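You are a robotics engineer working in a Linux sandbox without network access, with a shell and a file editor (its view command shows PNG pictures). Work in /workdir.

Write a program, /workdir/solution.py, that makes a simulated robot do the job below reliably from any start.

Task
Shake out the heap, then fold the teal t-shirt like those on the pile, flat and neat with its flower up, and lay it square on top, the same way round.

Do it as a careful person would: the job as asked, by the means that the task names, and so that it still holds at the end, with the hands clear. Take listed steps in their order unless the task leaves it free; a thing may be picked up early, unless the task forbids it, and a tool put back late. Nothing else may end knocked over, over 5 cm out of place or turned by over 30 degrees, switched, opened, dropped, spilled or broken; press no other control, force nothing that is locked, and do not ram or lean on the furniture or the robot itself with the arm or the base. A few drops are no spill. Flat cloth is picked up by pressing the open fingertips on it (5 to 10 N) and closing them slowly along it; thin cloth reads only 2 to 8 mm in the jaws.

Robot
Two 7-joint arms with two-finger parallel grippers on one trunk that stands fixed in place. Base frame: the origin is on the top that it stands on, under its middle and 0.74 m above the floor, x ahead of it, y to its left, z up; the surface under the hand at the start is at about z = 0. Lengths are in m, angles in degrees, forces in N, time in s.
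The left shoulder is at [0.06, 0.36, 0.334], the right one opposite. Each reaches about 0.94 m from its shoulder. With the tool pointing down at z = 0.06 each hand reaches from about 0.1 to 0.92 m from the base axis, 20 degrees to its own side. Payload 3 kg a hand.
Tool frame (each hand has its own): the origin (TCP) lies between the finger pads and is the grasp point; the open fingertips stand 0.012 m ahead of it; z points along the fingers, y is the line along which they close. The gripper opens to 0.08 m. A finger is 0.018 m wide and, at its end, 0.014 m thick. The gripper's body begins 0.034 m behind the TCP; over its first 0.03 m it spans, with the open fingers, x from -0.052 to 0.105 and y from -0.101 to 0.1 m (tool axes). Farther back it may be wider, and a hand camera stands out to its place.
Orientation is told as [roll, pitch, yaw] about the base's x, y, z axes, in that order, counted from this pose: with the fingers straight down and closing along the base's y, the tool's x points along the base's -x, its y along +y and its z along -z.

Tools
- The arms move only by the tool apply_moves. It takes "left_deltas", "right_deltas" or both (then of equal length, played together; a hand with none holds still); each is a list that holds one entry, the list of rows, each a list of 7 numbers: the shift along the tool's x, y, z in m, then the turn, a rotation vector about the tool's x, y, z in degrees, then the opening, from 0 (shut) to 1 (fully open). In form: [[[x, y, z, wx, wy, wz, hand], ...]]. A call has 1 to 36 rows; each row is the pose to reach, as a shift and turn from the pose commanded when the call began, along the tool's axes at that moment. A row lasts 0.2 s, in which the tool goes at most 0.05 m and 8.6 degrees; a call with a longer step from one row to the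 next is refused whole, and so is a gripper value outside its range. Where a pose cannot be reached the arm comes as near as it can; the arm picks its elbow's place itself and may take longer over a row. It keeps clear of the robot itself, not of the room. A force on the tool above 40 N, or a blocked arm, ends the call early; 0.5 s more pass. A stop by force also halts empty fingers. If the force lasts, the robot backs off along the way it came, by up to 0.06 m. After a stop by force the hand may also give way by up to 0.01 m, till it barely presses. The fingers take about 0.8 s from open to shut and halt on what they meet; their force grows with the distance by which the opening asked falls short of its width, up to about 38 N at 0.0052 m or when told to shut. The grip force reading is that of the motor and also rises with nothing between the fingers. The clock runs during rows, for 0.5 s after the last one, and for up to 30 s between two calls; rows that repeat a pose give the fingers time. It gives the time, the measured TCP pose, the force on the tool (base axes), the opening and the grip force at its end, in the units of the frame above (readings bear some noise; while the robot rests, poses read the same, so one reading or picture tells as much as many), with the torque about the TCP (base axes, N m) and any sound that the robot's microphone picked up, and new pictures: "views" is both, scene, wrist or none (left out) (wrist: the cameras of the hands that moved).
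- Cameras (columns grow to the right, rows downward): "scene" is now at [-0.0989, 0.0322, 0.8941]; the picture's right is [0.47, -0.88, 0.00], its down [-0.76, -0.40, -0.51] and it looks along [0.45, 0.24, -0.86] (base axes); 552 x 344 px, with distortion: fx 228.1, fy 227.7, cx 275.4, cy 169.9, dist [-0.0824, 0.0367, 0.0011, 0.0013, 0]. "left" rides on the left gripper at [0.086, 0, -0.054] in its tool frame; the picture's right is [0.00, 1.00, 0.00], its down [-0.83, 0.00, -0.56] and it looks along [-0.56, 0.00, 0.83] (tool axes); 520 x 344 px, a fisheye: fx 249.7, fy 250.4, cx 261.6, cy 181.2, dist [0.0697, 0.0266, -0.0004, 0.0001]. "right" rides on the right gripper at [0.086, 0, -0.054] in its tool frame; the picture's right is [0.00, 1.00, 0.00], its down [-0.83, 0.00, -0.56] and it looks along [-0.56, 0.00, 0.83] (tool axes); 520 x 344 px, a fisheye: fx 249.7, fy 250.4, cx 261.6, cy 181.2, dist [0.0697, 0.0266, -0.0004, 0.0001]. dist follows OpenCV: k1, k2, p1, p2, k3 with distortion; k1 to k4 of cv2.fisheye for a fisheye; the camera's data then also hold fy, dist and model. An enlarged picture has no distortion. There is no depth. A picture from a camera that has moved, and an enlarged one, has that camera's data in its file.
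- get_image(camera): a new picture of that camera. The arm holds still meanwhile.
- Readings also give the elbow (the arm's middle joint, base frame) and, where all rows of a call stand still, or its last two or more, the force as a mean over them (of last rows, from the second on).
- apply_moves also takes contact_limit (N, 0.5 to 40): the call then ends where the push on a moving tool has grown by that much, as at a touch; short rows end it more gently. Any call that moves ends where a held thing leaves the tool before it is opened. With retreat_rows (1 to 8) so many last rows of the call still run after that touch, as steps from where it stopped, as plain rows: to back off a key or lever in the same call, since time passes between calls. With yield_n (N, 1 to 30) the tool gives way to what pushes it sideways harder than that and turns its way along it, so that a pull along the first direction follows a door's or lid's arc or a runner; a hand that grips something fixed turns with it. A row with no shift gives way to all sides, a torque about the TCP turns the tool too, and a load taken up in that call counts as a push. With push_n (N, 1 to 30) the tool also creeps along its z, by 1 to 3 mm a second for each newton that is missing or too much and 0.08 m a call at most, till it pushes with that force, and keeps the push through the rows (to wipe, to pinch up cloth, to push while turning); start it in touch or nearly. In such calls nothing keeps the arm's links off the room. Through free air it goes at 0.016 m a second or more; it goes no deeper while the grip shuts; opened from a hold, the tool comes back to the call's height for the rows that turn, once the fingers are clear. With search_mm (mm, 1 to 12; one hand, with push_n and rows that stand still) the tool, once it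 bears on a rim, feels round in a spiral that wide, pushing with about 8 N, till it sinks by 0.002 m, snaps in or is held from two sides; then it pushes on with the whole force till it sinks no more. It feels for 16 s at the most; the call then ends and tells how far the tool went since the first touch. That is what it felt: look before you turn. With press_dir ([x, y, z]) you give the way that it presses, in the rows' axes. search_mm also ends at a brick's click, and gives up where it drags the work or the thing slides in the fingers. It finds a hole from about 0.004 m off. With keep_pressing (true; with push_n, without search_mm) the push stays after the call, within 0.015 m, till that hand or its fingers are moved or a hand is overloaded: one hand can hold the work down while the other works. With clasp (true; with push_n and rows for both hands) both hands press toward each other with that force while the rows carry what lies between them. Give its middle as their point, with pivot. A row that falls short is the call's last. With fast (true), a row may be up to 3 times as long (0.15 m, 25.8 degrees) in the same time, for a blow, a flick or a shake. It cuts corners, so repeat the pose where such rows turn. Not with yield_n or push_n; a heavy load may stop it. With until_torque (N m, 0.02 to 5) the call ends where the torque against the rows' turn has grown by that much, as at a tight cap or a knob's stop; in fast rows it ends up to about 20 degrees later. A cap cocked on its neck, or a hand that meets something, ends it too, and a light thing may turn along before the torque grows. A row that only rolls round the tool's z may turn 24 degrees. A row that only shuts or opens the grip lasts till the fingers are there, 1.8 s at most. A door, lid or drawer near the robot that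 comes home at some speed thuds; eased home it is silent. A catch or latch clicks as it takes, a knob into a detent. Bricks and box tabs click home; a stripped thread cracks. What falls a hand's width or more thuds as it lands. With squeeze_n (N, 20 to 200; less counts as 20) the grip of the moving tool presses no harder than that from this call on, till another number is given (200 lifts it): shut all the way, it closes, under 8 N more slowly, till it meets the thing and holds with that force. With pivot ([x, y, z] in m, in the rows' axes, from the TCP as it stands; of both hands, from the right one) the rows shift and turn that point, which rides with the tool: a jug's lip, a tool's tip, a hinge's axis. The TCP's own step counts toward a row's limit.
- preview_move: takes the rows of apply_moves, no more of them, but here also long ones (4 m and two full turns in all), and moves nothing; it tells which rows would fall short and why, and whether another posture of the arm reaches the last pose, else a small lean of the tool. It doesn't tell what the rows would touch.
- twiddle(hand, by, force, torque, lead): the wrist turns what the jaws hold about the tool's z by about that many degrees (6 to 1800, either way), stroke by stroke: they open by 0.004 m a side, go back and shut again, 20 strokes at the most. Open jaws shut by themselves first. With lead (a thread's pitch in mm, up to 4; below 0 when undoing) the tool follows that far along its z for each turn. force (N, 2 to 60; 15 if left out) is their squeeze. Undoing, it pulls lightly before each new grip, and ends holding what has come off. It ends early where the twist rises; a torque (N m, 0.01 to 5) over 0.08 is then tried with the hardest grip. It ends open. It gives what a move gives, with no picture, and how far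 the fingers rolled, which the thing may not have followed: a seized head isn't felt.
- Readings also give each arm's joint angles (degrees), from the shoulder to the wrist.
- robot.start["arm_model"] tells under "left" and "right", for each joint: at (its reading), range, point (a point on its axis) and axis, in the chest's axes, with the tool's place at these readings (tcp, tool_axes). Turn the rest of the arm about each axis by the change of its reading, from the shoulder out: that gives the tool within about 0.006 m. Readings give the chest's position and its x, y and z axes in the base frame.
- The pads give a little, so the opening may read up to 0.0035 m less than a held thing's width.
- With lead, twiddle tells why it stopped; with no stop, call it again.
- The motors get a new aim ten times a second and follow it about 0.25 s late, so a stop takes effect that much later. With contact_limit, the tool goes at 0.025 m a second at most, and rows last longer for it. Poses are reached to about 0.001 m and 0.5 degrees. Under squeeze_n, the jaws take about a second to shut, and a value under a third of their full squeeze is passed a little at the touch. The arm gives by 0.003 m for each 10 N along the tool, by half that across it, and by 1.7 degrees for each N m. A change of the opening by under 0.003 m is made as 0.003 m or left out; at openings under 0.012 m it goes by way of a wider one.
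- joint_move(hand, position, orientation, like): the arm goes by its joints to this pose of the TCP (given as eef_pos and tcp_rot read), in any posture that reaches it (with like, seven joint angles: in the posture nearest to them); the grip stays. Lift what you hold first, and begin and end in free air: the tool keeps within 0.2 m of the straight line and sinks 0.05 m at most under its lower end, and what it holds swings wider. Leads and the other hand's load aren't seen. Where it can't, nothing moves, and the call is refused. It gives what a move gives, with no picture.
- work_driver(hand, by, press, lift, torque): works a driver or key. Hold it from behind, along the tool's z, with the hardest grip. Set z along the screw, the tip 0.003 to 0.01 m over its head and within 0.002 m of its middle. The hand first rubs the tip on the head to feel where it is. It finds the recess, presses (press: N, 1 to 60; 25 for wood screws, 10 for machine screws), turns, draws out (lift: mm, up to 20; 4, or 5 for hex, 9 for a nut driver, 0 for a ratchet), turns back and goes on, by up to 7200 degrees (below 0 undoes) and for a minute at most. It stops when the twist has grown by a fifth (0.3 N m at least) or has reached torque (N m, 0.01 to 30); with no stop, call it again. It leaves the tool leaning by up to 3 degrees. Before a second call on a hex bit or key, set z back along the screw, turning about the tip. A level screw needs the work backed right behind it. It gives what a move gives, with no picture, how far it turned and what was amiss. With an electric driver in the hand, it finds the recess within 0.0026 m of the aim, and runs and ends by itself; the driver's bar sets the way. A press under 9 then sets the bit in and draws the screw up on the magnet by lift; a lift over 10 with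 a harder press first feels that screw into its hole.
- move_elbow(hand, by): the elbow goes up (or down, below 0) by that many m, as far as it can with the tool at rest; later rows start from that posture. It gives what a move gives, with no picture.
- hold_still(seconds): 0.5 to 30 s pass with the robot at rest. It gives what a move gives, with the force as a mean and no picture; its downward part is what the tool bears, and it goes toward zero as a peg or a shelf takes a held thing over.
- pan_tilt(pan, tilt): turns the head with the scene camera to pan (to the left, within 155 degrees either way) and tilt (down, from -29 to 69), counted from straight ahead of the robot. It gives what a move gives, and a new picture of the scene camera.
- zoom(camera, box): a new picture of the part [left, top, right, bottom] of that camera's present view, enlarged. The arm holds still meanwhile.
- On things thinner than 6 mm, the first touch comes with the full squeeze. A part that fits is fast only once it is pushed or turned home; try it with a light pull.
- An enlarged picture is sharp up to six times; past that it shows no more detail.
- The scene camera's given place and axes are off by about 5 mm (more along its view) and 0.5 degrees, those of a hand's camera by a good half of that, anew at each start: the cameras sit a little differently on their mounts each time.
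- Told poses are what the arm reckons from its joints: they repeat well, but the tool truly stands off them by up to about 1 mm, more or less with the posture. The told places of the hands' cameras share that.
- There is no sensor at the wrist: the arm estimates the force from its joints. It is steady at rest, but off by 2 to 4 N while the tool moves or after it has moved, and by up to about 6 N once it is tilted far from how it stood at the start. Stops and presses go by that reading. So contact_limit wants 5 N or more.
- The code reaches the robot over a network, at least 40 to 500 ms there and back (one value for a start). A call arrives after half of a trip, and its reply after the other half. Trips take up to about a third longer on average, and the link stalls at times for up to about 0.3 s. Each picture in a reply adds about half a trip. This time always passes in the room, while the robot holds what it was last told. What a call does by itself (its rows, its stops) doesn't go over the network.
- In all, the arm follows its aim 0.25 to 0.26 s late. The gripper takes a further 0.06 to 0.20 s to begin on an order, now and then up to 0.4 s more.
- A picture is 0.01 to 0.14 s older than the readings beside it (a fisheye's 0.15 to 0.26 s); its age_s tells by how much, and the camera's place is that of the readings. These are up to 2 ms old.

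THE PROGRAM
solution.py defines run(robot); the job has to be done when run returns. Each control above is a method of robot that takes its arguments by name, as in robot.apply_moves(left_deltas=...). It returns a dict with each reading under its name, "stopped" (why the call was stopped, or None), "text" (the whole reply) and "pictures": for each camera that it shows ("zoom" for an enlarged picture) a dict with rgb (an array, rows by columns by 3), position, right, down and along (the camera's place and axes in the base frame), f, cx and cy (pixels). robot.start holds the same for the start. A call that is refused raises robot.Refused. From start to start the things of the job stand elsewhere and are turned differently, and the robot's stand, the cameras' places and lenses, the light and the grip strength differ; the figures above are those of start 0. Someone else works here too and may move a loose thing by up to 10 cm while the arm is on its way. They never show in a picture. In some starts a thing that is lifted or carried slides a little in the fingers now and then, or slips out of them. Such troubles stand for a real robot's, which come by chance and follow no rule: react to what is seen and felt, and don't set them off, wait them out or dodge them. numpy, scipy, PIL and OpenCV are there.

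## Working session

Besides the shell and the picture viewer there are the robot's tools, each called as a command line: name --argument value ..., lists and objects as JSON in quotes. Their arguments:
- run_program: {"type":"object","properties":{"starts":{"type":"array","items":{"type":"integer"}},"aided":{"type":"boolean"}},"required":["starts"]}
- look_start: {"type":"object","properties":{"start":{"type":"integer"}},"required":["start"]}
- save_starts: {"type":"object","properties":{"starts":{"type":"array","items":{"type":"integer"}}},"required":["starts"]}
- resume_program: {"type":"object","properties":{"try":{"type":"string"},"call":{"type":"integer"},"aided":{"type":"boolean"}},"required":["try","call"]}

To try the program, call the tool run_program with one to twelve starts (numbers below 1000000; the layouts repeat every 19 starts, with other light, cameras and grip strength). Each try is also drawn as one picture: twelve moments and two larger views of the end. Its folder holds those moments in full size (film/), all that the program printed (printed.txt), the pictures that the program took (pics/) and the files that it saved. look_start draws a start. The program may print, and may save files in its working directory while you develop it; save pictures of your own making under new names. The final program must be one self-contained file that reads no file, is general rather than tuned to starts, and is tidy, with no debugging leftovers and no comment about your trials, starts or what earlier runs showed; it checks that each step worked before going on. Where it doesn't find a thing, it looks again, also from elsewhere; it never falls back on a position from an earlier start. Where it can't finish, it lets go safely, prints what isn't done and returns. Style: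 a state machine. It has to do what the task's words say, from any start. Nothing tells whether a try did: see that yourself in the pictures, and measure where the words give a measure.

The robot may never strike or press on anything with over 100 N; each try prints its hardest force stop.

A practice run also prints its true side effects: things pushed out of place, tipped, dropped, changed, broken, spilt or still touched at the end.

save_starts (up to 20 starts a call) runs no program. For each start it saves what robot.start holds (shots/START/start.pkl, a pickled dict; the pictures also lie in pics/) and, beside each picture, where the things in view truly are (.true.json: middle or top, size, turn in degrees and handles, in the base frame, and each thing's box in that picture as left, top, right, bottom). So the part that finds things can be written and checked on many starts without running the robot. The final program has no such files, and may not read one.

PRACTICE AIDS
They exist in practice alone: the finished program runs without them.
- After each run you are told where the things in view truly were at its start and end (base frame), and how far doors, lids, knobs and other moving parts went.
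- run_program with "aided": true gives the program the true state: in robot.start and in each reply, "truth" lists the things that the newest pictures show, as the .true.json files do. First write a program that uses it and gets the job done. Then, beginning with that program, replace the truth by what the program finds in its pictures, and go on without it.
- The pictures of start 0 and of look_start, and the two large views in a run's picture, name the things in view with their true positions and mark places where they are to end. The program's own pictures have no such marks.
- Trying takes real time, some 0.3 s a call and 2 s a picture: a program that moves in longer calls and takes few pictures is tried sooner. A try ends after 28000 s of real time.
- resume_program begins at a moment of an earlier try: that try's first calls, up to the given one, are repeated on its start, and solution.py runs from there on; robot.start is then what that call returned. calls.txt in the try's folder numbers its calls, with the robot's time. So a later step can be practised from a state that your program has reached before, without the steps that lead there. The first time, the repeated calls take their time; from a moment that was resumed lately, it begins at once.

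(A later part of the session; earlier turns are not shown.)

```bash
cd /workdir; sed -n 1,440p src/p3.py
```

```text
# ---------------------------------------------------------------- ways for the cloth

def laying_curve(first, last, depth):
    """Places for a held edge that set the hanging cloth's low end down at first and draw it out toward last."""
    shares = ((0.0, 1.08), (0.02, 1.0), (0.125, 0.84), (0.45, 0.51), (0.775, 0.19), (1.0, 0.0))
    stretch = max(1.0, depth / np.linalg.norm(last - first))
    return [at(first + min(1.0, stretch * along) * (last - first), 0.025 + high * (depth - 0.025)) for along, high in shares]


def flap_arc(start, end, height):
    """Places for a held edge that turn a flap over from start to end, where it arrives at a height."""
    top = 0.35 * np.linalg.norm(end - start)
    return [at(start + (0.5 - 0.5 * math.cos(math.pi * s)) * (end - start),
               0.014 * (1 - s) + height * s + top * abs(math.sin(math.pi * s)) ** 0.8) for s in (0.15, 0.3, 0.5, 0.7, 0.85, 1.0)]


def drawbar(packet, held):
    """A packet follows its held point like a trailer: the step to that point from the one that does not slide sideways."""
    lever = held - packet.point(0.45 * packet.length)
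    return lever * (1 + (packet.length ** 2 + packet.width ** 2) / (12 * lever @ lever))


def trailing(bar, places):
    """A packet's spin at each of the places after the first that its held point passes, and the hardest steering."""
    way, spins, steering = angle_of(bar), [], 0.0
    for step in np.diff(places, axis=0):
        off = wrap(angle_of(step) - way)
        way += off - math.degrees(2 * math.atan(math.tan(math.radians(off) / 2) * math.exp(-math.hypot(*step) / math.hypot(*bar))))
        spins.append(way - angle_of(bar))
        steering = max(steering, abs(off))
    return spins, steering


def towing_track(packet, held, goal, posts, far):
    """The (place, spin) for the held point of a packet that draw it to the goal, and its room to posts (x, y, radius).

    The packet is to end up straight also if it follows more promptly, as it does with its front lifted.
    """
    to, wanted = goal.point(*packet.local(held)), wrap(angle_of(goal.along) - angle_of(packet.along))
    bar, distance = drawbar(packet, held), np.linalg.norm(to - held)
    s, tracks = 1 - np.linspace(1, 0, 13)[:, None] ** 1.2, []
    for first, last, lead, trail in itertools.product(range(-50, 51, 10), range(-30, 31, 5), (0.2, 0.45), (0.25, 0.45, 0.65)):
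        knots = [held, held + lead * distance * turned(unit(bar), first), to - trail * distance * turned(unit(bar), wanted + last), to]
        places = np.hstack([(1 - s) ** 3, 3 * s * (1 - s) ** 2, 3 * s * s * (1 - s), s ** 3]) @ knots
        (spins, steering), (prompt, _) = trailing(bar, places), trailing(0.6 * bar, places)
        error = max(abs(spins[-1] - wanted), abs(prompt[-1] - wanted))
        tracks.append((5 * error + 0.2 * steering + max(0.0, steering - 45), list(zip(places[1:], spins))))
    best = math.inf, None, 0.0
    for cost, track in sorted(tracks, key=lambda t: t[0]):
        if cost > best[0]:
            break
        frames = [packet.moved(held, *point) for point in track]
        room = min(min((f.outside(posts) - posts[:, 2]).min(), far - f.corners()[:, 0].max()) for f in frames)
        best = min(best, (cost + 1000 * max(0.0, 0.02 - room), track, room), key=lambda t: t[0])
    return best[1:]


# ---------------------------------------------------------------- the job

BODY_LENGTH = 0.44
SLEEVE_SPAN = 0.41
PACKET_HEIGHT = 0.021
ROUNDING = 0.014
EASY = 10.0
LEANS = [np.zeros(2)] + [size * heading(way) for size in (12, 24) for way in range(0, 360, 45)]
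ALL_YAWS = range(-150, 181, 30)


class Missed(Trouble):
    """A pinch came up empty; the shirt lies as it did."""


class Job:
    """The state machine: each state does one step, checks it and returns the next state."""

    def __init__(self, robot):
        self.rig = Rig(robot)
        self.room = self.rig.room
        self.middle = self.reach = self.allowance = 0.0
        self.holder = self.grips = None
        self.passes = self.spreads = self.nudges = self.stackings = 0
        self.shirt = self.patch = self.chest = None
        self.packet = self.flower = self.ears = self.goal = None
        self.sides_left = []

    def run(self):
        state, troubles, misses = self.survey, 0, 0
        while state:
            try:
                state, misses = state(), 0
            except (Trouble, ValueError, IndexError, cv2.error) as trouble:
                print(f"{state.__name__}: {trouble}")
                troubles += 1
                if troubles > 20 or self.stackings > 3:
                    return self.give_up()
                misses += 1
                if not isinstance(trouble, Missed) or misses > 2:
                    state = self.recover
        print("The shirt lies folded on the pile.")

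    # ------------------------------------------------------------ ways and looks

    def home(self, hand):
        return np.array([0.42, 0.34 + 0.3 * self.middle if hand == "left" else self.middle - 0.36, 0.36]), down()

    @staticmethod
    def backed_off(place, axes):
        return place - 0.07 * axes[:, 2], axes

    def lean(self, hand, place):
        """How the wrist has to lean at a place: out near the shoulder, and back near the far edge."""
        out = place[:2] - self.rig.arms[hand].shoulder
        lean = unit(out) * np.interp(np.linalg.norm(out), [0.15, 0.2, 0.27, 0.34, 0.72, 0.86], [42, 33, 18, 0, 0, -22])
        return lean - np.interp(self.room.far - place[0], [0.05, 0.21], [32, 0]) * AHEAD[:2]

    def best(self, offers, purpose):
        ways = self.rig.choose(offers)
        if ways is None and self.rig.raise_elbows(offers):
            ways = self.rig.choose(offers)
        if ways is None:
            raise Trouble(f"there is no room to {purpose}")
        return ways

    def ways_home(self, hand):
        """Offers of ways to the home pose: first clear of the spot, then straight or as the joints would go."""
        arm, (place, axes), home = self.rig.arms[hand], self.rig.pose[hand], self.home(hand)
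        rise = 0.05 * UP * (place[2] < 0.13)
        out = at(unit(place[:2] - arm.shoulder), 0.0)
        shares = np.array([0.25, 0.5, 0.75])
        offers = []
        for shift, righted in itertools.product((
                0 * UP, 0.1 * UP, -0.1 * AHEAD, 0.12 * UP - 0.08 * AHEAD, 0.08 * (UP + out), 0.25 * UP, 0.12 * SIDE[hand] * ACROSS,
                0.12 * (SIDE[hand] * ACROSS - AHEAD), 0.15 * (UP + out)), (0.0, 0.7)[:1 + (-0.97 < axes[2, 2] < -0.6)]):
            clear = place + rise + shift, blend(axes, down(yaw_of(axes)), righted)
            joints = arm.solve(self.rig.joints(hand)[None], clear[0][None], clear[1][None], 20)[0][0]
            swing = arm.tool_at(np.outer(1 - shares, joints) + np.outer(shares, arm.upright(*home)))
            straight = [(clear[0] + s * (home[0] - clear[0]), blend(clear[1], home[1], s)) for s in shares]
            mixed = [(p, r) for (p, _), (_, r) in zip(straight, swing)]
            offers += [(cost + 100 * np.linalg.norm(shift), [clear, *way, (*home, 1.0)])
                       for cost, way in ((0, straight), (3, mixed), (6, swing))]
        return offers

    def park(self, hands=HANDS):
        """Brings the hands home: together along easy ways if there are such, else one by one and by their joints."""
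        rig = self.rig
        away = [h for h in hands if np.linalg.norm(rig.place(h) - self.home(h)[0]) > 0.01]
        together = away and rig.choose({h: self.ways_home(h) for h in away}, EASY)
        if together:
            rig.move(together, speed=0.4)
        for hand in sorted(away, key=lambda h: not rig.clear_swing(h, rig.arms[h].upright(*self.home(h)))):
            for points in (1, 2, 3, 5):
                if rig.swing(hand, *self.home(hand)):
                    break
                offers = [(cost, way[:points]) for cost, way in self.ways_home(hand)]
                rig.move(self.best({hand: offers}, "bring a hand home"), speed=0.4)
        if shut := [h for h in away if rig.grip[h] < 1.0]:
            rig.set_jaws(shut, JAW)

    def overhead(self, spot, height, yaws=(90, -90), aside=0.0):
        """A hand camera's picture of a spot from above, and one from so far aside; that hand then goes home."""
        rig = self.rig
        for hand in sorted(HANDS, key=lambda h: abs(np.linalg.norm(spot[:2] - rig.arms[h].shoulder) - 0.45) + 0.04 * SIDE[h]):
            offers = []
            for yaw, tilt, step in itertools.product(yaws, (22, 10, 34, 46, -2), {aside, -aside}):
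                axes = down(yaw, tilt)
                sight = axes @ turn(ACROSS, -22)[:, 2]
                place = spot + sight * height / sight[2] - axes @ HAND_CAMERA
                stands = [(place, axes, 1.0), (place + step * axes[:, 1],)][:1 + bool(aside)]
                offers.append((abs(tilt - 22) + 0.02 * abs(yaw + 45 * SIDE[hand]), stands + [self.home(hand)]))
            if way := rig.choose({hand: offers}):
                views = []
                for stand in way[hand][:-1]:
                    rig.move({hand: [stand]}, speed=0.4, rest=1)
                    views.append(rig.picture(hand))
                self.park([hand])
                return views
        raise Trouble("there is no room to look from above")

    def look_at_shirt(self, spot, height=0.52, yaws=(90, -90), z=0.006):
        """The shirt as it lies on the free top, about a spot."""
        for _ in range(2):
            found = patches(self.overhead(at(spot, 0.0), height, yaws)[0], z, self.room.bounds(), self.room.pile)
            if found and found[0].whole:
                return found[0]
            spot, height = found[0].centre if found else spot, height + 0.06
        raise Trouble("the shirt is not to be seen")

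    def seen(self, spot):
        """The newest picture's patch of the shirt if nothing has been done to it since, or else a new one."""
        patch, self.patch = self.patch or self.look_at_shirt(spot), None
        return patch

    # ------------------------------------------------------------ pinching and laying

    def pinch_offer(self, cost, spot, axes, onward, floor=0.0):
        """An offer of a way down to a pinch, on by some places or poses, and back off."""
        low = at(spot, floor + tip_height(axes)), axes
        way = [self.backed_off(*low), low] + [point if isinstance(point, tuple) else (point, axes) for point in onward]
        return cost, way + [self.backed_off(*way[-1])]

    @staticmethod
    def attitudes(yaws, tilts=(0, 10, -10, 20, -20, 30, 40)):
        """(cost, axes) for each (cost, yaw), tilted as need be."""
        return [(cost + 0.5 * abs(tilt), down(yaw, tilt)) for (cost, yaw), tilt in itertools.product(yaws, tilts)]

    @staticmethod
    def yaws_across(direction, skews=(0, 12, -12, 24, -24)):
        """(cost, yaw) for jaws that close along a direction, either way round."""
        return [(abs(skew), wrap(angle_of(direction) + flip + skew)) for flip in (90, -90) for skew in skews]

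    def scoops(self, out, roll):
        """(cost, axes) for jaws that close over an edge that faces the way out, with the outer finger lower."""
        return [(cost, turn(at(left_of(out), 0.0), roll) @ axes)
                for cost, axes in self.attitudes(self.yaws_across(out, [0]), (0, 15, -15, 30, 45))]

    def pinch(self, ways, opening, inward=None, thickness=0.008):
        """Presses the open fingertips on the cloth at each way's second point and closes them slowly along it.

        At an edge the hand follows the closing jaws by the step inward, so that the outer finger scoops the edge up.
        """
        rig, share = self.rig, opening / JAW
        starts = {h: (p + thickness * r[:, 2] / r[2, 2], r) for h, (_, (p, r), *_) in ways.items()}
        rig.move({h: [(*way[0], share)] for h, way in ways.items()}, speed=0.4)
        bias = max(-rig.axes(h)[:, 2] @ rig.now[h + "_contact_force"] for h in ways)
        rig.move({h: [start] for h, start in starts.items()}, speed=0.2)
        paths = {}
        for hand, (place, axes) in starts.items():
            shift = 0.001 * axes[:, 0]
            if inward is not None:
                shift = np.linalg.norm(inward) * at(unit(axes[:2, 1] * (axes[:2, 1] @ inward)), 0.0)
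            closing = [(place + shift * min(1, k / 4) + 0.0003 * (k % 2) * axes[:, 0], axes, max(0.0, share * (1 - k / 4)))
                       for k in range(1, 7)]
            paths[hand] = [(place, axes, share)] * (6 + round(500 * (thickness - 0.005))) + closing
        rig.play(paths, push_n=float(7 + np.clip(bias, 0, 3)))
        if not all(rig.holds(h) for h in ways):
            self.let_go(list(ways))
            raise Missed("a pinch came up empty")

    def let_go(self, hands, opening=0.028, sweeps=None):
        """Opens the jaws, brushes the freed edge on with the hands that have a step in sweeps, and draws them back."""
        rig = self.rig
        rig.set_jaws(hands, opening)
        offers = {h: [] for h in hands}
        for hand, share, retreat in itertools.product(hands, (1.0, 0.6, 0.0), (0.0, 0.03, 0.06)):
            end = rig.place(hand) + share * at((sweeps or {}).get(hand, (0.0, 0.0)), 0.0)
            offers[hand].append((60 * (1 - share) + 150 * retreat, [(end,), self.backed_off(end - retreat * AHEAD, rig.axes(hand))]))
        if ways := rig.choose(offers):
            rig.move(ways, speed=0.2)
        self.park(hands)

    def laying(self, apart, depth, first, last, lift=(), spin=0.0):
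        """The hands' ways to hang the cloth over first and to lay it out to last.

        They go there by the places in lift and turn by spin; apart is the step from the right hand to the left.
        """
        self.rig.raise_elbows(HANDS, 25)
        for stretch in (1.0, 0.8, 0.6):
            offers = {h: [] for h in HANDS}
            for hand, twist, extra in itertools.product(HANDS, (0, 25, -25, 50, -50, 80, -80), LEANS):
                aside, held = SIDE[hand] * apart / 2, self.rig.axes(hand)
                way = [(p, leaning(yaw_of(held) + spin + twist, self.lean(hand, p) + extra))
                       for p in laying_curve(last + stretch * (first - last) + aside, last + aside, depth)]
                place, axes = way.pop()
                way.append((at(place, max(place[2], tip_height(axes, 0.04) + 0.008)), axes))
                way[:0] = [(p[hand], blend(held, way[0][1], k / len(lift))) for k, p in enumerate(lift)]
                cost = 0.3 * abs(twist) + 0.5 * np.linalg.norm(extra) + max(0.0, -extra @ unit(aside))
                offers[hand].append((cost, way + [(at(place, tip_height(axes) + 0.003),), self.backed_off(*way[-1])]))
            if ways := self.rig.choose(offers):
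                return {h: w[:len(lift) + 1] for h, w in ways.items()}, {h: w[len(lift) + 1:-2] for h, w in ways.items()}
        raise Trouble("there is no room to lay the shirt out")

    def lay(self, ways):
        rig = self.rig
        rig.move(ways, speed=0.2, ease=3)
        self.grips = {h: rig.place(h)[:2] for h in HANDS}
        self.let_go(HANDS, 0.04)

    def shake(self, hands):
        rig = self.rig
        rises = (-0.08, -0.08, 0.0, 0.0, -0.08, -0.08, 0.0, 0.0)
        rig.play({h: [(rig.place(h) + rise * UP, rig.axes(h), 0.0) for rise in rises] for h in hands}, fast=True)

    def on_axis(self, x, span=0.0):
        """The spot x ahead in the middle of the free top, with room beside the pile for hands that are a span apart."""
        return np.array([x, min(self.middle, self.room.pile.corners()[:, 1].min() - 0.05 - span / 2)])

    @staticmethod
    def pair(centre, apart, z):
        return {h: at(centre + SIDE[h] * apart / 2, z) for h in HANDS}

    # ------------------------------------------------------------ states: finding things

    def survey(self):
        """Measures the top's edges and finds the pile."""
        rig, room = self.rig, self.room
        self.park()
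        views = []
        for pan, tilt in ((45, 58), (0, 62), (25, 45), (-35, 62), (70, 62)):
            views.append(rig.head_view(pan, tilt))
            far, left = table_edges(views)
            if left and len(views) > 1:
                break
        else:
            raise Trouble("the edges of the top are not to be seen")
        room.far, room.left = far, left
        seen = [p for pic in views for p in patches(pic, 0.04, room.bounds())]
        seen.sort(key=lambda p: (as_folded(p) is None, -p.centre[1]))
        spots = [p.centre for p in seen if as_folded(p)][:1]
        if not spots and left > 0.65:
            spots.append(np.array([0.2, 0.55]))
        for spot in spots + [p.centre for p in seen] + [np.array([0.45, y]) for y in np.arange(-0.4, left - 0.15, 0.3)]:
            if self.measure_pile(spot):
                return self.grab
        raise Trouble("the pile is not to be seen")

    def correct_edges(self, pic):
        """Takes the top's edges from a hand camera's picture, as far as it shows them: it is truer than the head's."""
        room = self.room
        room.far, room.left = (new if new and abs(new - old) < 0.03 else old
                               for new, old in zip(table_edges([pic]), (room.far, room.left)))

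    def measure_pile(self, spot):
        """Finds the pile near a spot and, at first, how many shirts high it is."""
        room = self.room
        z = (room.pile_top or 2 * PACKET_HEIGHT) - ROUNDING
        for height in (0.34, 0.44):
            views = self.overhead(at(spot, z), height, ALL_YAWS, 0.0 if room.pile else 0.13)
            found = [p for p in patches(views[0], z, room.bounds())
                     if np.linalg.norm(p.centre - spot) < (0.13 if room.pile else 0.25) and as_folded(p)]
            if not found:
                continue
            if room.pile is None:
                self.correct_edges(views[0])
            top = room.pile_top or PACKET_HEIGHT * max(2, round(flower_height(found[0], views[1], room.bounds()) / PACKET_HEIGHT + 0.3))
            patch = Patch(views[0], found[0].outline, top - ROUNDING)
            if pile := as_folded(patch):
                room.pile, room.pile_top = pile, top
                self.chest = pile.length - pile.local(patch.flower())[0]
                self.middle = min(0.0, pile.corners()[:, 1].min() - 0.215)
                return True
        return False

    def find_shirt(self):
        """Where to take hold of the loose shirt, and the height of what it lies on."""
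        room = self.room
        for pan, tilt in ((0, 62), (45, 58), (-40, 62)):
            found = patches(self.rig.head_view(pan, tilt), 0.03, room.bounds(), room.pile)
            if found and found[0].area > 0.005:
                break
        for spot in [p.centre for p in found[:1]] + [room.pile.middle(), self.on_axis(0.4)]:
            found = patches(self.overhead(at(spot, 0.03), 0.42, ALL_YAWS)[0], 0.03, room.bounds(), room.pile)
            if found and found[0].area > 0.003:
                return found[0].thickest(), 0.0
        return room.pile.middle(), room.pile_top

    # ------------------------------------------------------------ states: shaking out

    def hang_place(self, z):
        return at(self.on_axis(min(0.45, self.room.far - 0.29)), z)

    def grab(self):
        """Takes the heap by its top, or else pinches the shirt wherever it lies."""
        rig = self.rig
        self.park()
        spot, floor = self.find_shirt()
        attitudes = self.attitudes([(0.1 * abs(yaw), yaw) for yaw in ALL_YAWS])
        for hand in sorted(HANDS, key=lambda h: abs(np.linalg.norm(spot - rig.arms[h].shoulder) - 0.52)):
            offers = [(cost, [(at(spot, 0.2), axes), (at(spot, floor + 0.02 + tip_height(axes)),), (at(spot, 0.3),),
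                              self.home(hand)]) for cost, axes in attitudes]
            ways = rig.choose({hand: offers})
            if ways:
                break
        else:
            raise Trouble("the shirt lies out of reach")
        above = ways[hand][0]
        rig.move({hand: [above]}, speed=0.4, rest=1)
        found = patches(rig.picture(hand), floor + 0.04, self.room.bounds(), None if floor else self.room.pile)
        if not any(p.covers(spot[None])[0] for p in found):
            raise Missed("the shirt is no longer under the hand")
        if self.holder is None:
            rig.move({hand: [(at(spot, floor + 0.055),)]})
            rig.set_jaws([hand], 0.0)
        if not rig.holds(hand):
            self.pinch({hand: self.pinch_offer(0, spot, above[1], [], floor)[1]}, 0.05, thickness=0.015)
        self.holder = hand
        return self.hang

    def hang(self):
        """Lifts what one hand holds over the free top and shakes it."""
        rig, hand = self.rig, self.holder
        (place, axes), top = rig.pose[hand], self.hang_place(0.66)
        offers = []
        for yaw, out, lean in itertools.product(range(-90, 91, 30), (0.0, 0.06), (0, 25, 50)):
            up = at(place + out * AHEAD, max(place[2], 0.3))
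            via = at((up + top) / 2 + (0.03 + out) * AHEAD, max(place[2], 0.5))
            last = leaning(yaw, lean * unit(rig.arms[hand].shoulder - top[:2]))
            offers.append((0.1 * abs(wrap(yaw - yaw_of(axes))) + 0.2 * abs(yaw + 45 * SIDE[hand]) + 100 * out + 0.3 * lean,
                           [(up,), (via, blend(axes, last, 0.5)), (top, last)]))
        rig.move(self.best({hand: offers}, "lift the shirt"), speed=0.35, ease=4)
        self.shake([hand])
        rig.head_view(angle_of(top + 0.1 * AHEAD), 50)
        self.passes = self.spreads = 0
        return self.take_lowest

    def take_lowest(self):
        """The free hand takes the lowest tip of the hanging shirt."""
        rig, hand = self.rig, OTHER[self.holder]
        grip, scene = rig.place(self.holder), rig.close_view()
        outline = hanging_outline(scene, grip)
        if outline is None or not rig.holds(self.holder):
            raise Trouble("nothing hangs from the hand")
        low = np.clip(on_plane(scene, outline, grip, AHEAD)[:, 2].min() + 0.04, grip[2] - 0.45, grip[2] - 0.2)
        for rise in (0.0, 0.09, -0.06, 0.04):
            offers = []
            for azimuth, pitch in itertools.product((105, 90, 120, 75, 60), (15, 0, -12)):
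                axes = level(-azimuth * SIDE[hand], pitch)
                stand = at(grip, low + rise + 0.003 * (15 - pitch)) - 0.19 * axes[:, 2] * [1, 1, 0]
                step = 0.05 * axes[:, 1] * np.sign(axes[0, 1])
                offers.append((0.2 * abs(azimuth - 100) + 0.6 * (15 - pitch),
                               [(stand + step, axes, 1.0), (stand - step,), (at(grip, low),)]))
            way = rig.choose({hand: offers})
            if way is None:
                continue
            views = []
            for point in way[hand][:2]:
                rig.move({hand: [point]}, speed=0.4, rest=1, views="wrist")
                views.append(rig.now["pictures"][hand])
            tip = lowest_tip(rig.close_view(), *views, grip)
            if tip is not None and self.take_tip(hand, tip):
                self.passes += 1
                self.reach = grip[2] - tip[2]
                if self.passes > 5:
                    raise Trouble("the shirt does not come to hang by its corners")
                return self.spread_by_corners if self.passes > 1 and self.reach > 0.385 else self.pass_over
        raise Trouble("the lowest tip was not caught")

    def take_tip(self, hand, tip):
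        rig = self.rig
```

```bash
cd /workdir; sed -n 440,870p src/p3.py
```

```text
        rig = self.rig
        offers = []
        for azimuth, pitch in itertools.product((105, 90, 120, 75, 60), (15, 0, -12)):
            axes = level(-azimuth * SIDE[hand], pitch)
            change = Rotation.from_matrix(rig.axes(hand).T @ axes).magnitude()
            offers.append((30 * change, [(tip - 0.09 * axes[:, 2], axes), (tip + 0.003 * axes[:, 2],)]))
        way = rig.choose({hand: offers})
        if way is None:
            return False
        rig.move(way, ease=1)
        rig.set_jaws([hand], 0.0)
        if not rig.holds(hand):
            rig.move({hand: [(rig.place(hand) - 0.14 * rig.axes(hand)[:, 2], None, 1.0)]})
        return rig.holds(hand)

    def pass_over(self):
        """The lower hand rises with its tip, and the upper one lets go."""
        rig, old, new = self.rig, self.holder, OTHER[self.holder]

        def beside(hand, out, z):
            return self.hang_place(z) + out * SIDE[hand] * ACROSS

        offers = {old: [], new: []}
        for azimuth in (100, 85, 115, 70):
            cost, lets, takes = 0.3 * abs(azimuth - 100), -azimuth * SIDE[old], -azimuth * SIDE[new]
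            offers[old].append((cost, [(beside(old, 0.13, 0.58), level(lets, -50)), (beside(old, 0.12, 0.63), level(lets, -10))]))
            offers[new].append((cost, [(beside(new, 0.07, 0.53), level(takes, 0)), (beside(new, 0.0, 0.78), level(takes, -20))]))
        rig.move(self.best(offers, "change hands"), speed=0.35, ease=3)
        rig.set_jaws([old], JAW)
        self.holder = new
        rig.move({old: [(beside(old, 0.21, 0.58),), (beside(old, 0.2, 0.42),)]}, speed=0.35, rest=2)
        return self.take_lowest

    # ------------------------------------------------------------ states: spreading

    def spread_by_corners(self):
        """Draws the two held corners apart and lays the shirt out, so that its free sleeve trails."""
        rig, span = self.rig, self.reach + 0.05
        first = min(0.58, self.room.far - 0.15)
        halfway = self.pair(self.on_axis(first - 0.08, span), (span - 0.08) * ACROSS[:2], 0.45)
        rig.move(self.best({h: [(0.3 * abs(azimuth - 100), [(halfway[h], level(-azimuth * SIDE[h], -50))])
                                for azimuth in (100, 115, 130, 85, 70)] for h in HANDS}, "open the shirt"), speed=0.35)
        hang, lay = self.laying(span * ACROSS[:2], 0.28, self.on_axis(first, span), self.on_axis(max(0.25, first - 0.29), span))
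        rig.move(hang, speed=0.3, ease=3)
        self.lay(lay)
        return self.examine

    def examine(self):
        """Goes on by the hem of what was laid out if that lies open, or else by the sleeves."""
        self.patch = self.look_at_shirt(self.on_axis(self.grips["left"][0] + 0.14))
        self.correct_edges(self.patch.pic)
        self.shirt = open_hem(self.patch)
        self.spreads += 1
        if self.spreads > 4:
            raise Trouble("the hem does not come to lie open")
        return self.spread_by_hem if self.shirt else self.spread_by_sleeves

    def lay_anew(self, spots, span, depth, first, last, spin=0.0):
        """Pinches the shirt at two spots, hangs it by them, turns it by spin and lays it out from first to last."""
        lift = [{h: at(spots[h], 0.1) for h in HANDS}, self.pair(self.on_axis(min(0.43, self.room.far - 0.27)), (span - 0.04) * ACROSS[:2], 0.33)]
        if spin:
            lift += [self.pair(self.hang_place(0.0)[:2], span * heading(90 + spin * share), depth + 0.07) for share in (0.33, 0.67)]
        attitudes = self.attitudes([(0.15 * abs(yaw + spin / 3), yaw) for yaw in range(-90, 91, 30)])
        self.pinch(self.best({h: [self.pinch_offer(cost, spots[h], axes, [p[h] for p in lift[:2]]) for cost, axes in attitudes]
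                              for h in HANDS}, "pinch the sleeves"), 0.04)
        hang, lay = self.laying(span * heading(90 + spin), depth, first, last, lift, spin)
        self.rig.move(hang, speed=0.3, ease=4, rest=3)
        self.lay(lay)

    def spread_by_sleeves(self):
        """Pinches the trailing tip and the held corner that is farther from it, and lays the shirt out by them."""
        patch = self.seen(self.on_axis(self.grips["left"][0] + 0.14))
        tip = patch.edge[np.argmax(patch.edge[:, 0])]
        keeper = max(HANDS, key=lambda h: np.linalg.norm(self.grips[h] - tip))
        held = patch.edge[np.argmax(patch.edge[:, 1] * SIDE[keeper] - 0.5 * np.abs(patch.edge[:, 0] - self.grips[keeper][0]))]
        spots = {h: p + 0.025 * patch.inward(p) for h, p in ((keeper, held), (OTHER[keeper], tip))}
        span = min(SLEEVE_SPAN, np.linalg.norm(spots["left"] - spots["right"]) + 0.05)
        first = min(0.62, self.room.far - 0.1)
        self.lay_anew(spots, span, 0.35, self.on_axis(first, span), self.on_axis(max(0.22, first - 0.36), span))
        return self.examine

    def spread_by_hem(self):
        """Hangs the shirt by its hem, shakes it and lays it down away from the robot, the same side up."""
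        rig, patch = self.rig, self.seen(self.shirt.point(0.2))
        shirt = self.shirt = as_body(patch, self.shirt.along, 0.16) or open_hem(patch)
        self.spreads += 1
        if shirt is None or self.spreads > 9:
            raise Trouble("the shirt does not come to lie flat")
        ways = self.ways_by_hem(*(shirt.point(patch.end(shirt, edge + inward) + 0.018, edge + inward)
                                  for edge, inward in zip(patch.sides(shirt, 0.03), (0.028, -0.028))))
        if ways is None and self.grips is None:
            raise Trouble("there is no room to pinch the hem")
        if ways is None:
            self.patch = patch
            return self.spread_by_sleeves
        self.pinch(ways, 0.04)
        rig.move({h: way[2:-1] for h, way in ways.items()}, ease=3)
        self.shake(HANDS)
        last = self.on_axis(np.clip(self.room.far - 0.085, 0.57, 0.68))
        hang, lay = self.laying((rig.place("left") - rig.place("right"))[:2], BODY_LENGTH - 0.015, last - 0.42 * AHEAD[:2], last)
        rig.move(hang, ease=4, rest=2)
        self.lay(lay)
        self.shirt = Frame(last, -AHEAD[:2])
        return self.check_flat

    def ways_by_hem(self, left, right):
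        """The hands' ways to pinch the hem at two spots and to hang it across before the robot, or None."""
        shirt, spots, apart, top = self.shirt, {"left": left, "right": right}, left - right, self.hang_place(0.0)[:2]
        spin = wrap(90.0 - angle_of(apart))
        if abs(spin) > 120:
            return None
        lift = []
        for k, (centre, z) in enumerate(((shirt.point(0.07), 0.11), (shirt.point(0.16), 0.33), (top, 0.48), (top, 0.54))):
            step = turned(apart, spin * k / 3)
            lift.append(self.pair((min(centre[0], self.room.far - 0.16 - abs(step[0]) / 2), centre[1]), step, z))
        offers = {h: [] for h in HANDS}
        for hand, (cost, axes) in itertools.product(HANDS, self.attitudes(self.yaws_across(apart, (0, 15, -15, 35, -35, 60, -60)))):
            yaw = yaw_of(axes) + spin
            if abs(yaw) < 135:
                poses = [(places[hand], blend(axes, down(np.clip(yaw, -75, 75)), k / 3)) for k, places in enumerate(lift)]
                offers[hand].append(self.pinch_offer(cost + max(0.0, abs(yaw) - 75), spots[hand], axes, poses))
        return self.rig.choose(offers)

    def check_flat(self):
        """Checks that the shirt lies face down at its full length, with the collar in the middle."""
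        patch = self.patch = self.look_at_shirt(self.shirt.point(0.2))
        shirt = as_body(patch, self.shirt.along, 0.2)
        if patch.flower_area > 0.0015:
            return self.turn_over
        if shirt is None:
            return self.spread_by_shoulders
        us, vs = shirt.local(patch.edge)
        neck = vs[us > shirt.length - 0.025]
        neck = (neck.min() + neck.max()) / 2
        shoulders = np.ptp(patch.sides(shirt, shirt.length - 0.08))
        if patch.flower_area > 0.0003 or shirt.length < BODY_LENGTH - 0.025 or abs(neck) > 0.03 or shoulders < 0.28:
            return self.spread_by_shoulders
        shirt.along = unit(shirt.point(shirt.length, neck) - shirt.origin)
        self.shirt, self.sides_left, self.allowance = shirt, [1.0, -1.0], 0.0
        return self.fold_side

    def shoulders(self):
        """The spots where the hands take the shirt that lies with its hem away from the robot, and their span."""
        patch = self.seen(self.shirt.point(0.2))
        us, vs = self.shirt.local(patch.edge)
        tips = {h: patch.edge[np.argmax(np.where(np.abs(vs) < 0.19, us - SIDE[h] * vs, -1))] for h in HANDS}
        spots = {h: tip + 0.025 * patch.inward(tip) for h, tip in tips.items()}
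        return spots, np.linalg.norm(spots["left"] - spots["right"])

    def spread_by_shoulders(self):
        """Lets the hem hang free and lays the shirt out again."""
        first = min(0.63, self.room.far - 0.09)
        self.lay_anew(*self.shoulders(), 0.38, self.on_axis(first), self.on_axis(max(0.22, first - 0.4)))
        return self.examine

    def turn_over(self):
        """Lays the shirt on its face, across the top, where its hem can be taken from the other side."""
        first = self.on_axis(min(0.42, self.room.far - 0.31)) + 0.16 * ACROSS[:2]
        last = np.array([first[0], max(first[1] - 0.36, -0.33)])
        self.lay_anew(*self.shoulders(), 0.38, first, last, -90.0)
        self.shirt, self.grips = Frame(first, -ACROSS[:2]), None
        self.patch = self.look_at_shirt(self.shirt.point(0.17), yaws=ALL_YAWS)
        return self.spread_by_hem

    # ------------------------------------------------------------ states: folding

    def crease(self, u):
        """How far from the middle a side fold is to run: it closes in toward the hem, which goes underneath."""
        return self.room.pile.width / 2 + np.interp(u, [0.0, self.shirt.length], [-0.004, self.allowance])

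    def excess(self, patch, side, stations):
        """How far the cloth reaches beyond a side's crease at some stations along the shirt."""
        return np.array([side * patch.sides(self.shirt, u)[side > 0] - self.crease(u) for u in stations])

    def side_offers(self, patch, side, hands, leans, inset):
        """Offers for one hand to turn over the sleeve and for the other the hem corner, each taken within by the inset."""
        shirt, offers = self.shirt, {h: [] for h in hands}
        inward = -side * left_of(shirt.along)
        corner = max(shirt.point(0.0, side * v)[0] for v in (0.04, 0.14))
        stations = ((shirt.length - 0.105, inset, 0.027, 0.037),
                    (max(0.03, corner - self.room.far + 0.09) + 0.5 * inset, 0.0, 0.021, 0.025))
        for hand, (u, within, short, height) in zip(hands, stations):
            edge = side * patch.sides(shirt, u)[side > 0] - within
            spot = shirt.point(u, side * (edge - 0.005))
            arc = flap_arc(spot + 0.012 * inward, shirt.point(u, side * (2 * self.crease(u) - edge + short)), height)
            for lean, (cost, axes) in itertools.product(leans, self.attitudes(self.yaws_across(inward), (0, 10, -10, 20, -20))):
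                last = leaning(0.0, lean * unit(self.rig.arms[hand].shoulder - arc[-1][:2])) @ TOOL_DOWN @ axes
                poses = [(p + 0.0003 * lean * k / 5 * UP, blend(axes, last, k / 5)) for k, p in enumerate(arc)]
                offers[hand].append(self.pinch_offer(cost + 0.5 * lean, spot, axes, poses))
        return offers

    def take_up_slack(self, side):
        """Draws the held flap on where the hands' cameras show its crease well outside its line."""
        rig, ways = self.rig, {}
        for hand in HANDS:
            stations = self.shirt.local(rig.place(hand))[0] + np.array([0.0, 0.01, 0.02])
            for patch in patches(rig.now["pictures"][hand], 0.008, self.room.bounds(), self.room.pile)[:1]:
                if (excess := np.median(self.excess(patch, side, stations))) > 0.018:
                    ways[hand] = [(rig.place(hand) - at(side * left_of(self.shirt.along), 0.0) * min(0.05, 2 * excess - 0.016),)]
        if ways and rig.safe(ways):
            rig.move(ways, speed=0.1)

    def fold_side(self):
        """Folds one side in, by its hem corner and its sleeve; the second side makes up for the first one's error."""
        shirt, side = self.shirt, self.sides_left[0]
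        patch = self.seen(shirt.middle())
        inward = -side * left_of(shirt.along)
        order = HANDS if inward[1] > 0 else HANDS[::-1]
        for inset, leans, hands in itertools.product((0.0, 0.025, 0.05), ((0,), (0, 15, 30)), (order, order[::-1])):
            if ways := self.rig.choose(self.side_offers(patch, side, hands, leans, inset)):
                break
        else:
            raise Trouble("there is no room to fold the side")
        self.pinch(ways, 0.035, 0.012 * inward)
        self.rig.move({h: way[2:-1] for h, way in ways.items()}, speed=0.15, views="wrist")
        self.take_up_slack(side)
        self.let_go(HANDS, sweeps={hands[1]: 0.02 * inward})
        patch = self.patch = self.look_at_shirt(shirt.middle())
        stations = np.linspace(0.03, shirt.length - 0.05, 12)
        errors = self.excess(patch, side, stations)
        if np.abs(errors).max() > 0.035:
            raise Trouble("a side fold is not straight")
        self.sides_left.pop(0)
        if self.sides_left:
            self.allowance = np.clip(-0.7 * errors[7:].mean(), -0.012, 0.012)
            return self.fold_side
        widths = np.array([np.ptp(patch.sides(shirt, u)) for u in stations[6:]]) - self.room.pile.width
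        if widths.min() < -0.03 or widths.max() > 0.024:
            raise Trouble("the sides are not folded to the pile's width")
        return self.fold_half

    def fold_half(self):
        """Lifts the shirt by its shoulders, which draws the hem away from the wall, and lays them over the hem."""
        rig, shirt = self.rig, self.shirt
        patch = self.seen(shirt.middle())
        onward, top = -shirt.along, shirt.local(patch.edge)[0].max()
        right, left = patch.sides(shirt, top - 0.05)
        across, half = (left + right) / 2, (left - right) / 2 - 0.016
        back = Frame(shirt.point(top, across), onward)
        spots = {h: back.point(patch.end(back, half * SIDE[h]) + 0.012, half * SIDE[h]) for h in HANDS}
        hem = Frame(shirt.point(patch.end(shirt, across) + 0.125, np.mean(patch.sides(shirt, 0.17))), shirt.along)
        overhang = np.clip(2 * self.room.pile.length + 0.024 - top + patch.end(shirt, across), 0.02, 0.038)
        over = ((-0.15, 0.195), (-0.1, 0.155), (-0.05, 0.1), (-0.015, 0.052), (0.0, 0.036), (0.04, 0.036))
        offers = {h: [] for h in HANDS}
        for hand, skew, pitch in itertools.product(HANDS, (0, 15, 30, 45, 60), (-20, 0, 15, 30)):
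            places = [at(spots[hand] + s * onward, z) for s, z in ((0.02, 0.12), (0.035, 0.255))]
            places += [at(hem.point(0.047 - overhang - s, -half * SIDE[hand]), z) for s, z in over]
            for cost, axes in self.scoops(turned(shirt.along, -skew * SIDE[hand]), 5):
                poses = [(p, turn(ACROSS, -pitch * np.interp(k, [1, 5], [0, 1])) @ axes) for k, p in enumerate(places)]
                offers[hand].append(self.pinch_offer(2 * cost + 0.3 * abs(skew - 15) + 0.4 * pitch, spots[hand], axes, poses, 0.003))
        ways = self.best(offers, "fold the collar over")
        self.pinch(ways, 0.038, 0.012 * onward, 0.01)
        rig.move({h: way[2:4] for h, way in ways.items()}, speed=0.15, rest=2, views="wrist")
        ends = [p.end(hem, v) for h in HANDS for p in patches(rig.now["pictures"][h], 0.005, self.room.bounds(), self.room.pile)[:1]
                for v in (-0.02, 0.0, 0.02)]
        ends = [u for u in ends if abs(u) < 0.06]
        shift = at(np.median(ends or [0.0]) * hem.along, 0.0)
        rig.move({h: [(p + shift, r) for p, r in way[4:-2]] for h, way in ways.items()}, speed=0.15)
        self.let_go(HANDS, sweeps=dict.fromkeys(HANDS, 0.04 * onward))
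        self.packet, self.goal = Frame(hem.point(0.2) + shift[:2], onward, 0.22), None
        return self.check_packet

    def check_packet(self):
        """Checks that the packet has its flower up and is as square and as large as those on the pile."""
        pile, spot, self.packet = self.room.pile, self.packet.middle(), None
        patch = self.look_at_shirt(spot, 0.38, ALL_YAWS, PACKET_HEIGHT)
        packet, flowers = as_folded(patch), patch.flowers()
        if not (packet and flowers):
            raise Trouble("the packet is not square")
        if max(abs(packet.length - pile.length - 0.002), abs(packet.width - pile.width - 0.004)) > 0.018:
            raise Trouble("the packet is not of the pile's size")
        middle, spin, roundness = flowers[0]
        u, v = packet.local(middle)
        if roundness < 0.89 or abs(v) > 0.016 or abs(packet.length - u - self.chest + 0.008) > 0.022:
            raise Trouble("the top of the packet does not lie smooth and straight")
        sides = np.array([patch.sides(packet, u) for u in np.arange(0.02, packet.length - 0.035, 0.01)])
        if ((sides - np.median(sides, 0)) * [-1, 1]).max() > 0.012:
            raise Trouble("something sticks out of the packet")
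        if not self.measure_pile(pile.middle()):
            raise Trouble("the pile is not to be seen")
        pile, edge = self.room.pile, np.column_stack(packet.local(patch.edge))
        self.packet, self.nudges = packet, 0
        self.flower = (u, v), spin - angle_of(packet.along)
        self.ears = {side: edge[np.argmax(edge @ [-1, side])] for side in (1, -1)}
        self.goal = Frame(pile.point((pile.length - packet.length) / 2 + 0.005), pile.along, packet.length, packet.width)
        return self.tow

    # ------------------------------------------------------------ states: stacking

    def ear(self, packet, side):
        """The point that the jaws come to hold at the left (1) or right (-1) corner of the fold, and the way in there."""
        return packet.point(*self.ears[side] + [0.02, -0.011 * side]), turned(packet.along, -45 * side)

    def misfits(self, packet):
        """How far the corners of the packet are from their places, along and across the pile."""
        return np.abs(np.subtract(self.goal.local(packet.corners()), self.goal.local(self.goal.corners())))

    def drawing_way(self, ear, track):
        """A hand and its way to pinch the packet by an ear and to draw it along a track; None if there is no room.

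        On the way the ear is held high, so that the packet comes onto the pile without pushing it along.
        """
        room, top, (held, bite) = self.room, self.room.pile_top, self.ear(self.packet, ear)
        floor = top - 0.004 if room.pile.outside(held) < 0.005 else 0.0
        heights = [min(np.interp(np.linalg.norm(p - track[-1][0]), [0.0, 0.075], [top + 0.03, top + 0.105]),
                       np.interp(room.pile.outside(p), [0.0, 0.03, 0.12], [top + 0.105, top + 0.05, 0.03]),
                       floor + 0.028 + 0.6 * np.linalg.norm(p - held)) for p, _ in track]
        for hand in sorted(HANDS, key=lambda h: np.linalg.norm(track[-1][0] - self.rig.arms[h].shoulder)):
            offers = []
            for skew, share, twist in itertools.product((0, 20, -20, 40, -40), (0.0, 0.5, 1.0), (0, 25, -25)):
                spot = self.packet.point(*self.ears[ear]) + 0.011 * bite + 0.006 * turned(bite, skew)
                for cost, axes in self.scoops(-turned(bite, skew), 8):
                    onward = [at(held, floor + 0.028)] + [
                        (at(place, z), leaning(0.0, share * self.lean(hand, place)) @ TOOL_DOWN @ turn(UP, spin + twist * k / len(track)) @ axes)
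                        for k, ((place, spin), z) in enumerate(zip(track, heights))]
                    offers.append(self.pinch_offer(cost + 0.3 * abs(skew) + 0.8 * abs(twist) + 10 * share, spot, axes, onward, floor + 0.004))
            for clearance in (0.022, 0.01, 0.0):
                room.pile_top = top + clearance
                ways = self.rig.choose({hand: offers})
                room.pile_top = top
                if ways:
                    return hand, ways[hand]
        return None

    def draw(self, ear, track):
        """Draws the packet along a track by an ear; tells whether there was room for that."""
        rig, packet, (held, bite) = self.rig, self.packet, self.ear(self.packet, ear)
        hand, way = self.drawing_way(ear, track) or (None, None)
        if hand is None:
            return False
        self.pinch({hand: way}, 0.045, 0.018 * bite, 0.016)
        try:
            rig.move({hand: way[2:-1]}, speed=0.15)
        finally:
            place, spin = min([(held, 0.0)] + track, key=lambda point: np.linalg.norm(point[0] - rig.place(hand)[:2]))
            self.packet = packet.moved(held, place, spin)
        self.let_go([hand], 0.04)
        return True

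    def tow(self):
        """Draws the packet onto the pile by the corner of its fold that points there.

        Where the robot's feet are in the way, it stops short by as much as a pull on the other corner will make good.
        """
        packet, goal = self.packet, self.goal
        side = int(np.sign(packet.local(goal.middle())[1]))
        posts = np.array([at(arm.shoulder, FOOT) for arm in self.rig.arms.values()] + [MAST[0, [0, 1, 3]]])
        pull = unit(drawbar(goal, self.ear(goal, -side)[0]))
        for short in (0.0, 0.04, 0.07, 0.1, 0.125):
            stage = goal.moved(goal.origin, goal.origin - short * pull, 0.0)
            track, room = towing_track(packet, self.ear(packet, side)[0], stage, posts, self.room.far)
            if room > -0.005 and self.draw(side, track):
                return self.check_stack
        raise Trouble("there is no room to bring the packet to the pile")

    def check_stack(self):
        """Finds the packet on the pile by its flower, and checks that it lies square with nothing sticking out."""
        packet, top, (place, petal) = self.packet, self.room.pile_top, self.flower
        self.packet, expected = None, packet.point(*place)
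        pic = self.overhead(at(expected, top), 0.38, ALL_YAWS)[0]
        stack = min(patches(pic, top + 0.01, self.room.bounds()), key=lambda p: np.linalg.norm(p.centre - expected))
        flowers = [f for f in Patch(pic, stack.outline, top + PACKET_HEIGHT).flowers() if np.linalg.norm(f[0] - expected) < 0.06]
        if not flowers:
            raise Trouble("the flower does not show")
        middle, spin, roundness = min(flowers, key=lambda f: np.linalg.norm(f[0] - expected))
        packet = packet.moved(expected, middle + 0.005 * packet.along, (spin - petal - angle_of(packet.along) + 36) % 72 - 36)
        if self.nudges < 3 and self.misfits(packet).max() > 0.019 and self.pulls(packet):
            self.packet = packet
            return self.nudge
        if self.misfits(packet).max() > 0.026 or self.goal.outside(stack.edge).max() > 0.03 or roundness < 0.83:
            self.stackings += 1
            raise Trouble("the packet does not lie smooth and square on the pile")
        return None

    def pulls(self, packet):
        """The (ear, track) of straight pulls that would bring the packet clearly nearer to its place, the best first."""
        found = []
        for ear in self.ears:
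            held, options = self.ear(packet, ear)[0], []
            bar = drawbar(packet, held)
            for steering, length in itertools.product(range(-50, 51, 10), np.arange(0.01, 0.2, 0.005)):
                places = held + np.linspace(0, length, 5)[:, None] * turned(unit(bar), steering)
                track = list(zip(places[1:], trailing(bar, places)[0]))
                options.append((np.linalg.norm(self.misfits(packet.moved(held, *track[-1]))), ear, track))
            found.append(min(options, key=lambda option: option[0]))
        return [pull[1:] for pull in sorted(found) if pull[0] < 0.75 * np.linalg.norm(self.misfits(packet))]

    def nudge(self):
        """Pulls the packet the rest of its way."""
        self.nudges += 1
        if not any(self.draw(*pull) for pull in self.pulls(self.packet)):
            self.nudges = 3
        return self.check_stack

    # ------------------------------------------------------------ states: trouble

    def recover(self):
        """Goes on with the packet if there is one, else from one hand's hold of the shirt or from wherever that lies."""
        rig = self.rig
        self.patch = None
        holding = [h for h in HANDS if rig.holds(h) and not self.packet][:1]
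        free = [h for h in HANDS if h not in holding]
        rig.set_jaws(free, 0.03)
        self.park(free)
        if self.room.pile is None:
            return self.survey
        if holding:
            self.holder = holding[0]
            return self.hang
        if self.packet:
            return self.check_stack if self.goal and self.room.pile.outside(self.packet.corners()).min() < 0.02 else self.check_packet
        self.measure_pile(self.room.pile.middle())
        return self.grab

    def give_up(self):
        try:
            self.rig.set_jaws(HANDS, JAW)
            self.park()
        except Trouble as trouble:
            print(f"The hands could not be drawn back: {trouble}")
        print("Not done: the shirt does not lie folded on the pile.")


def run(robot):
    Job(robot).run()
```

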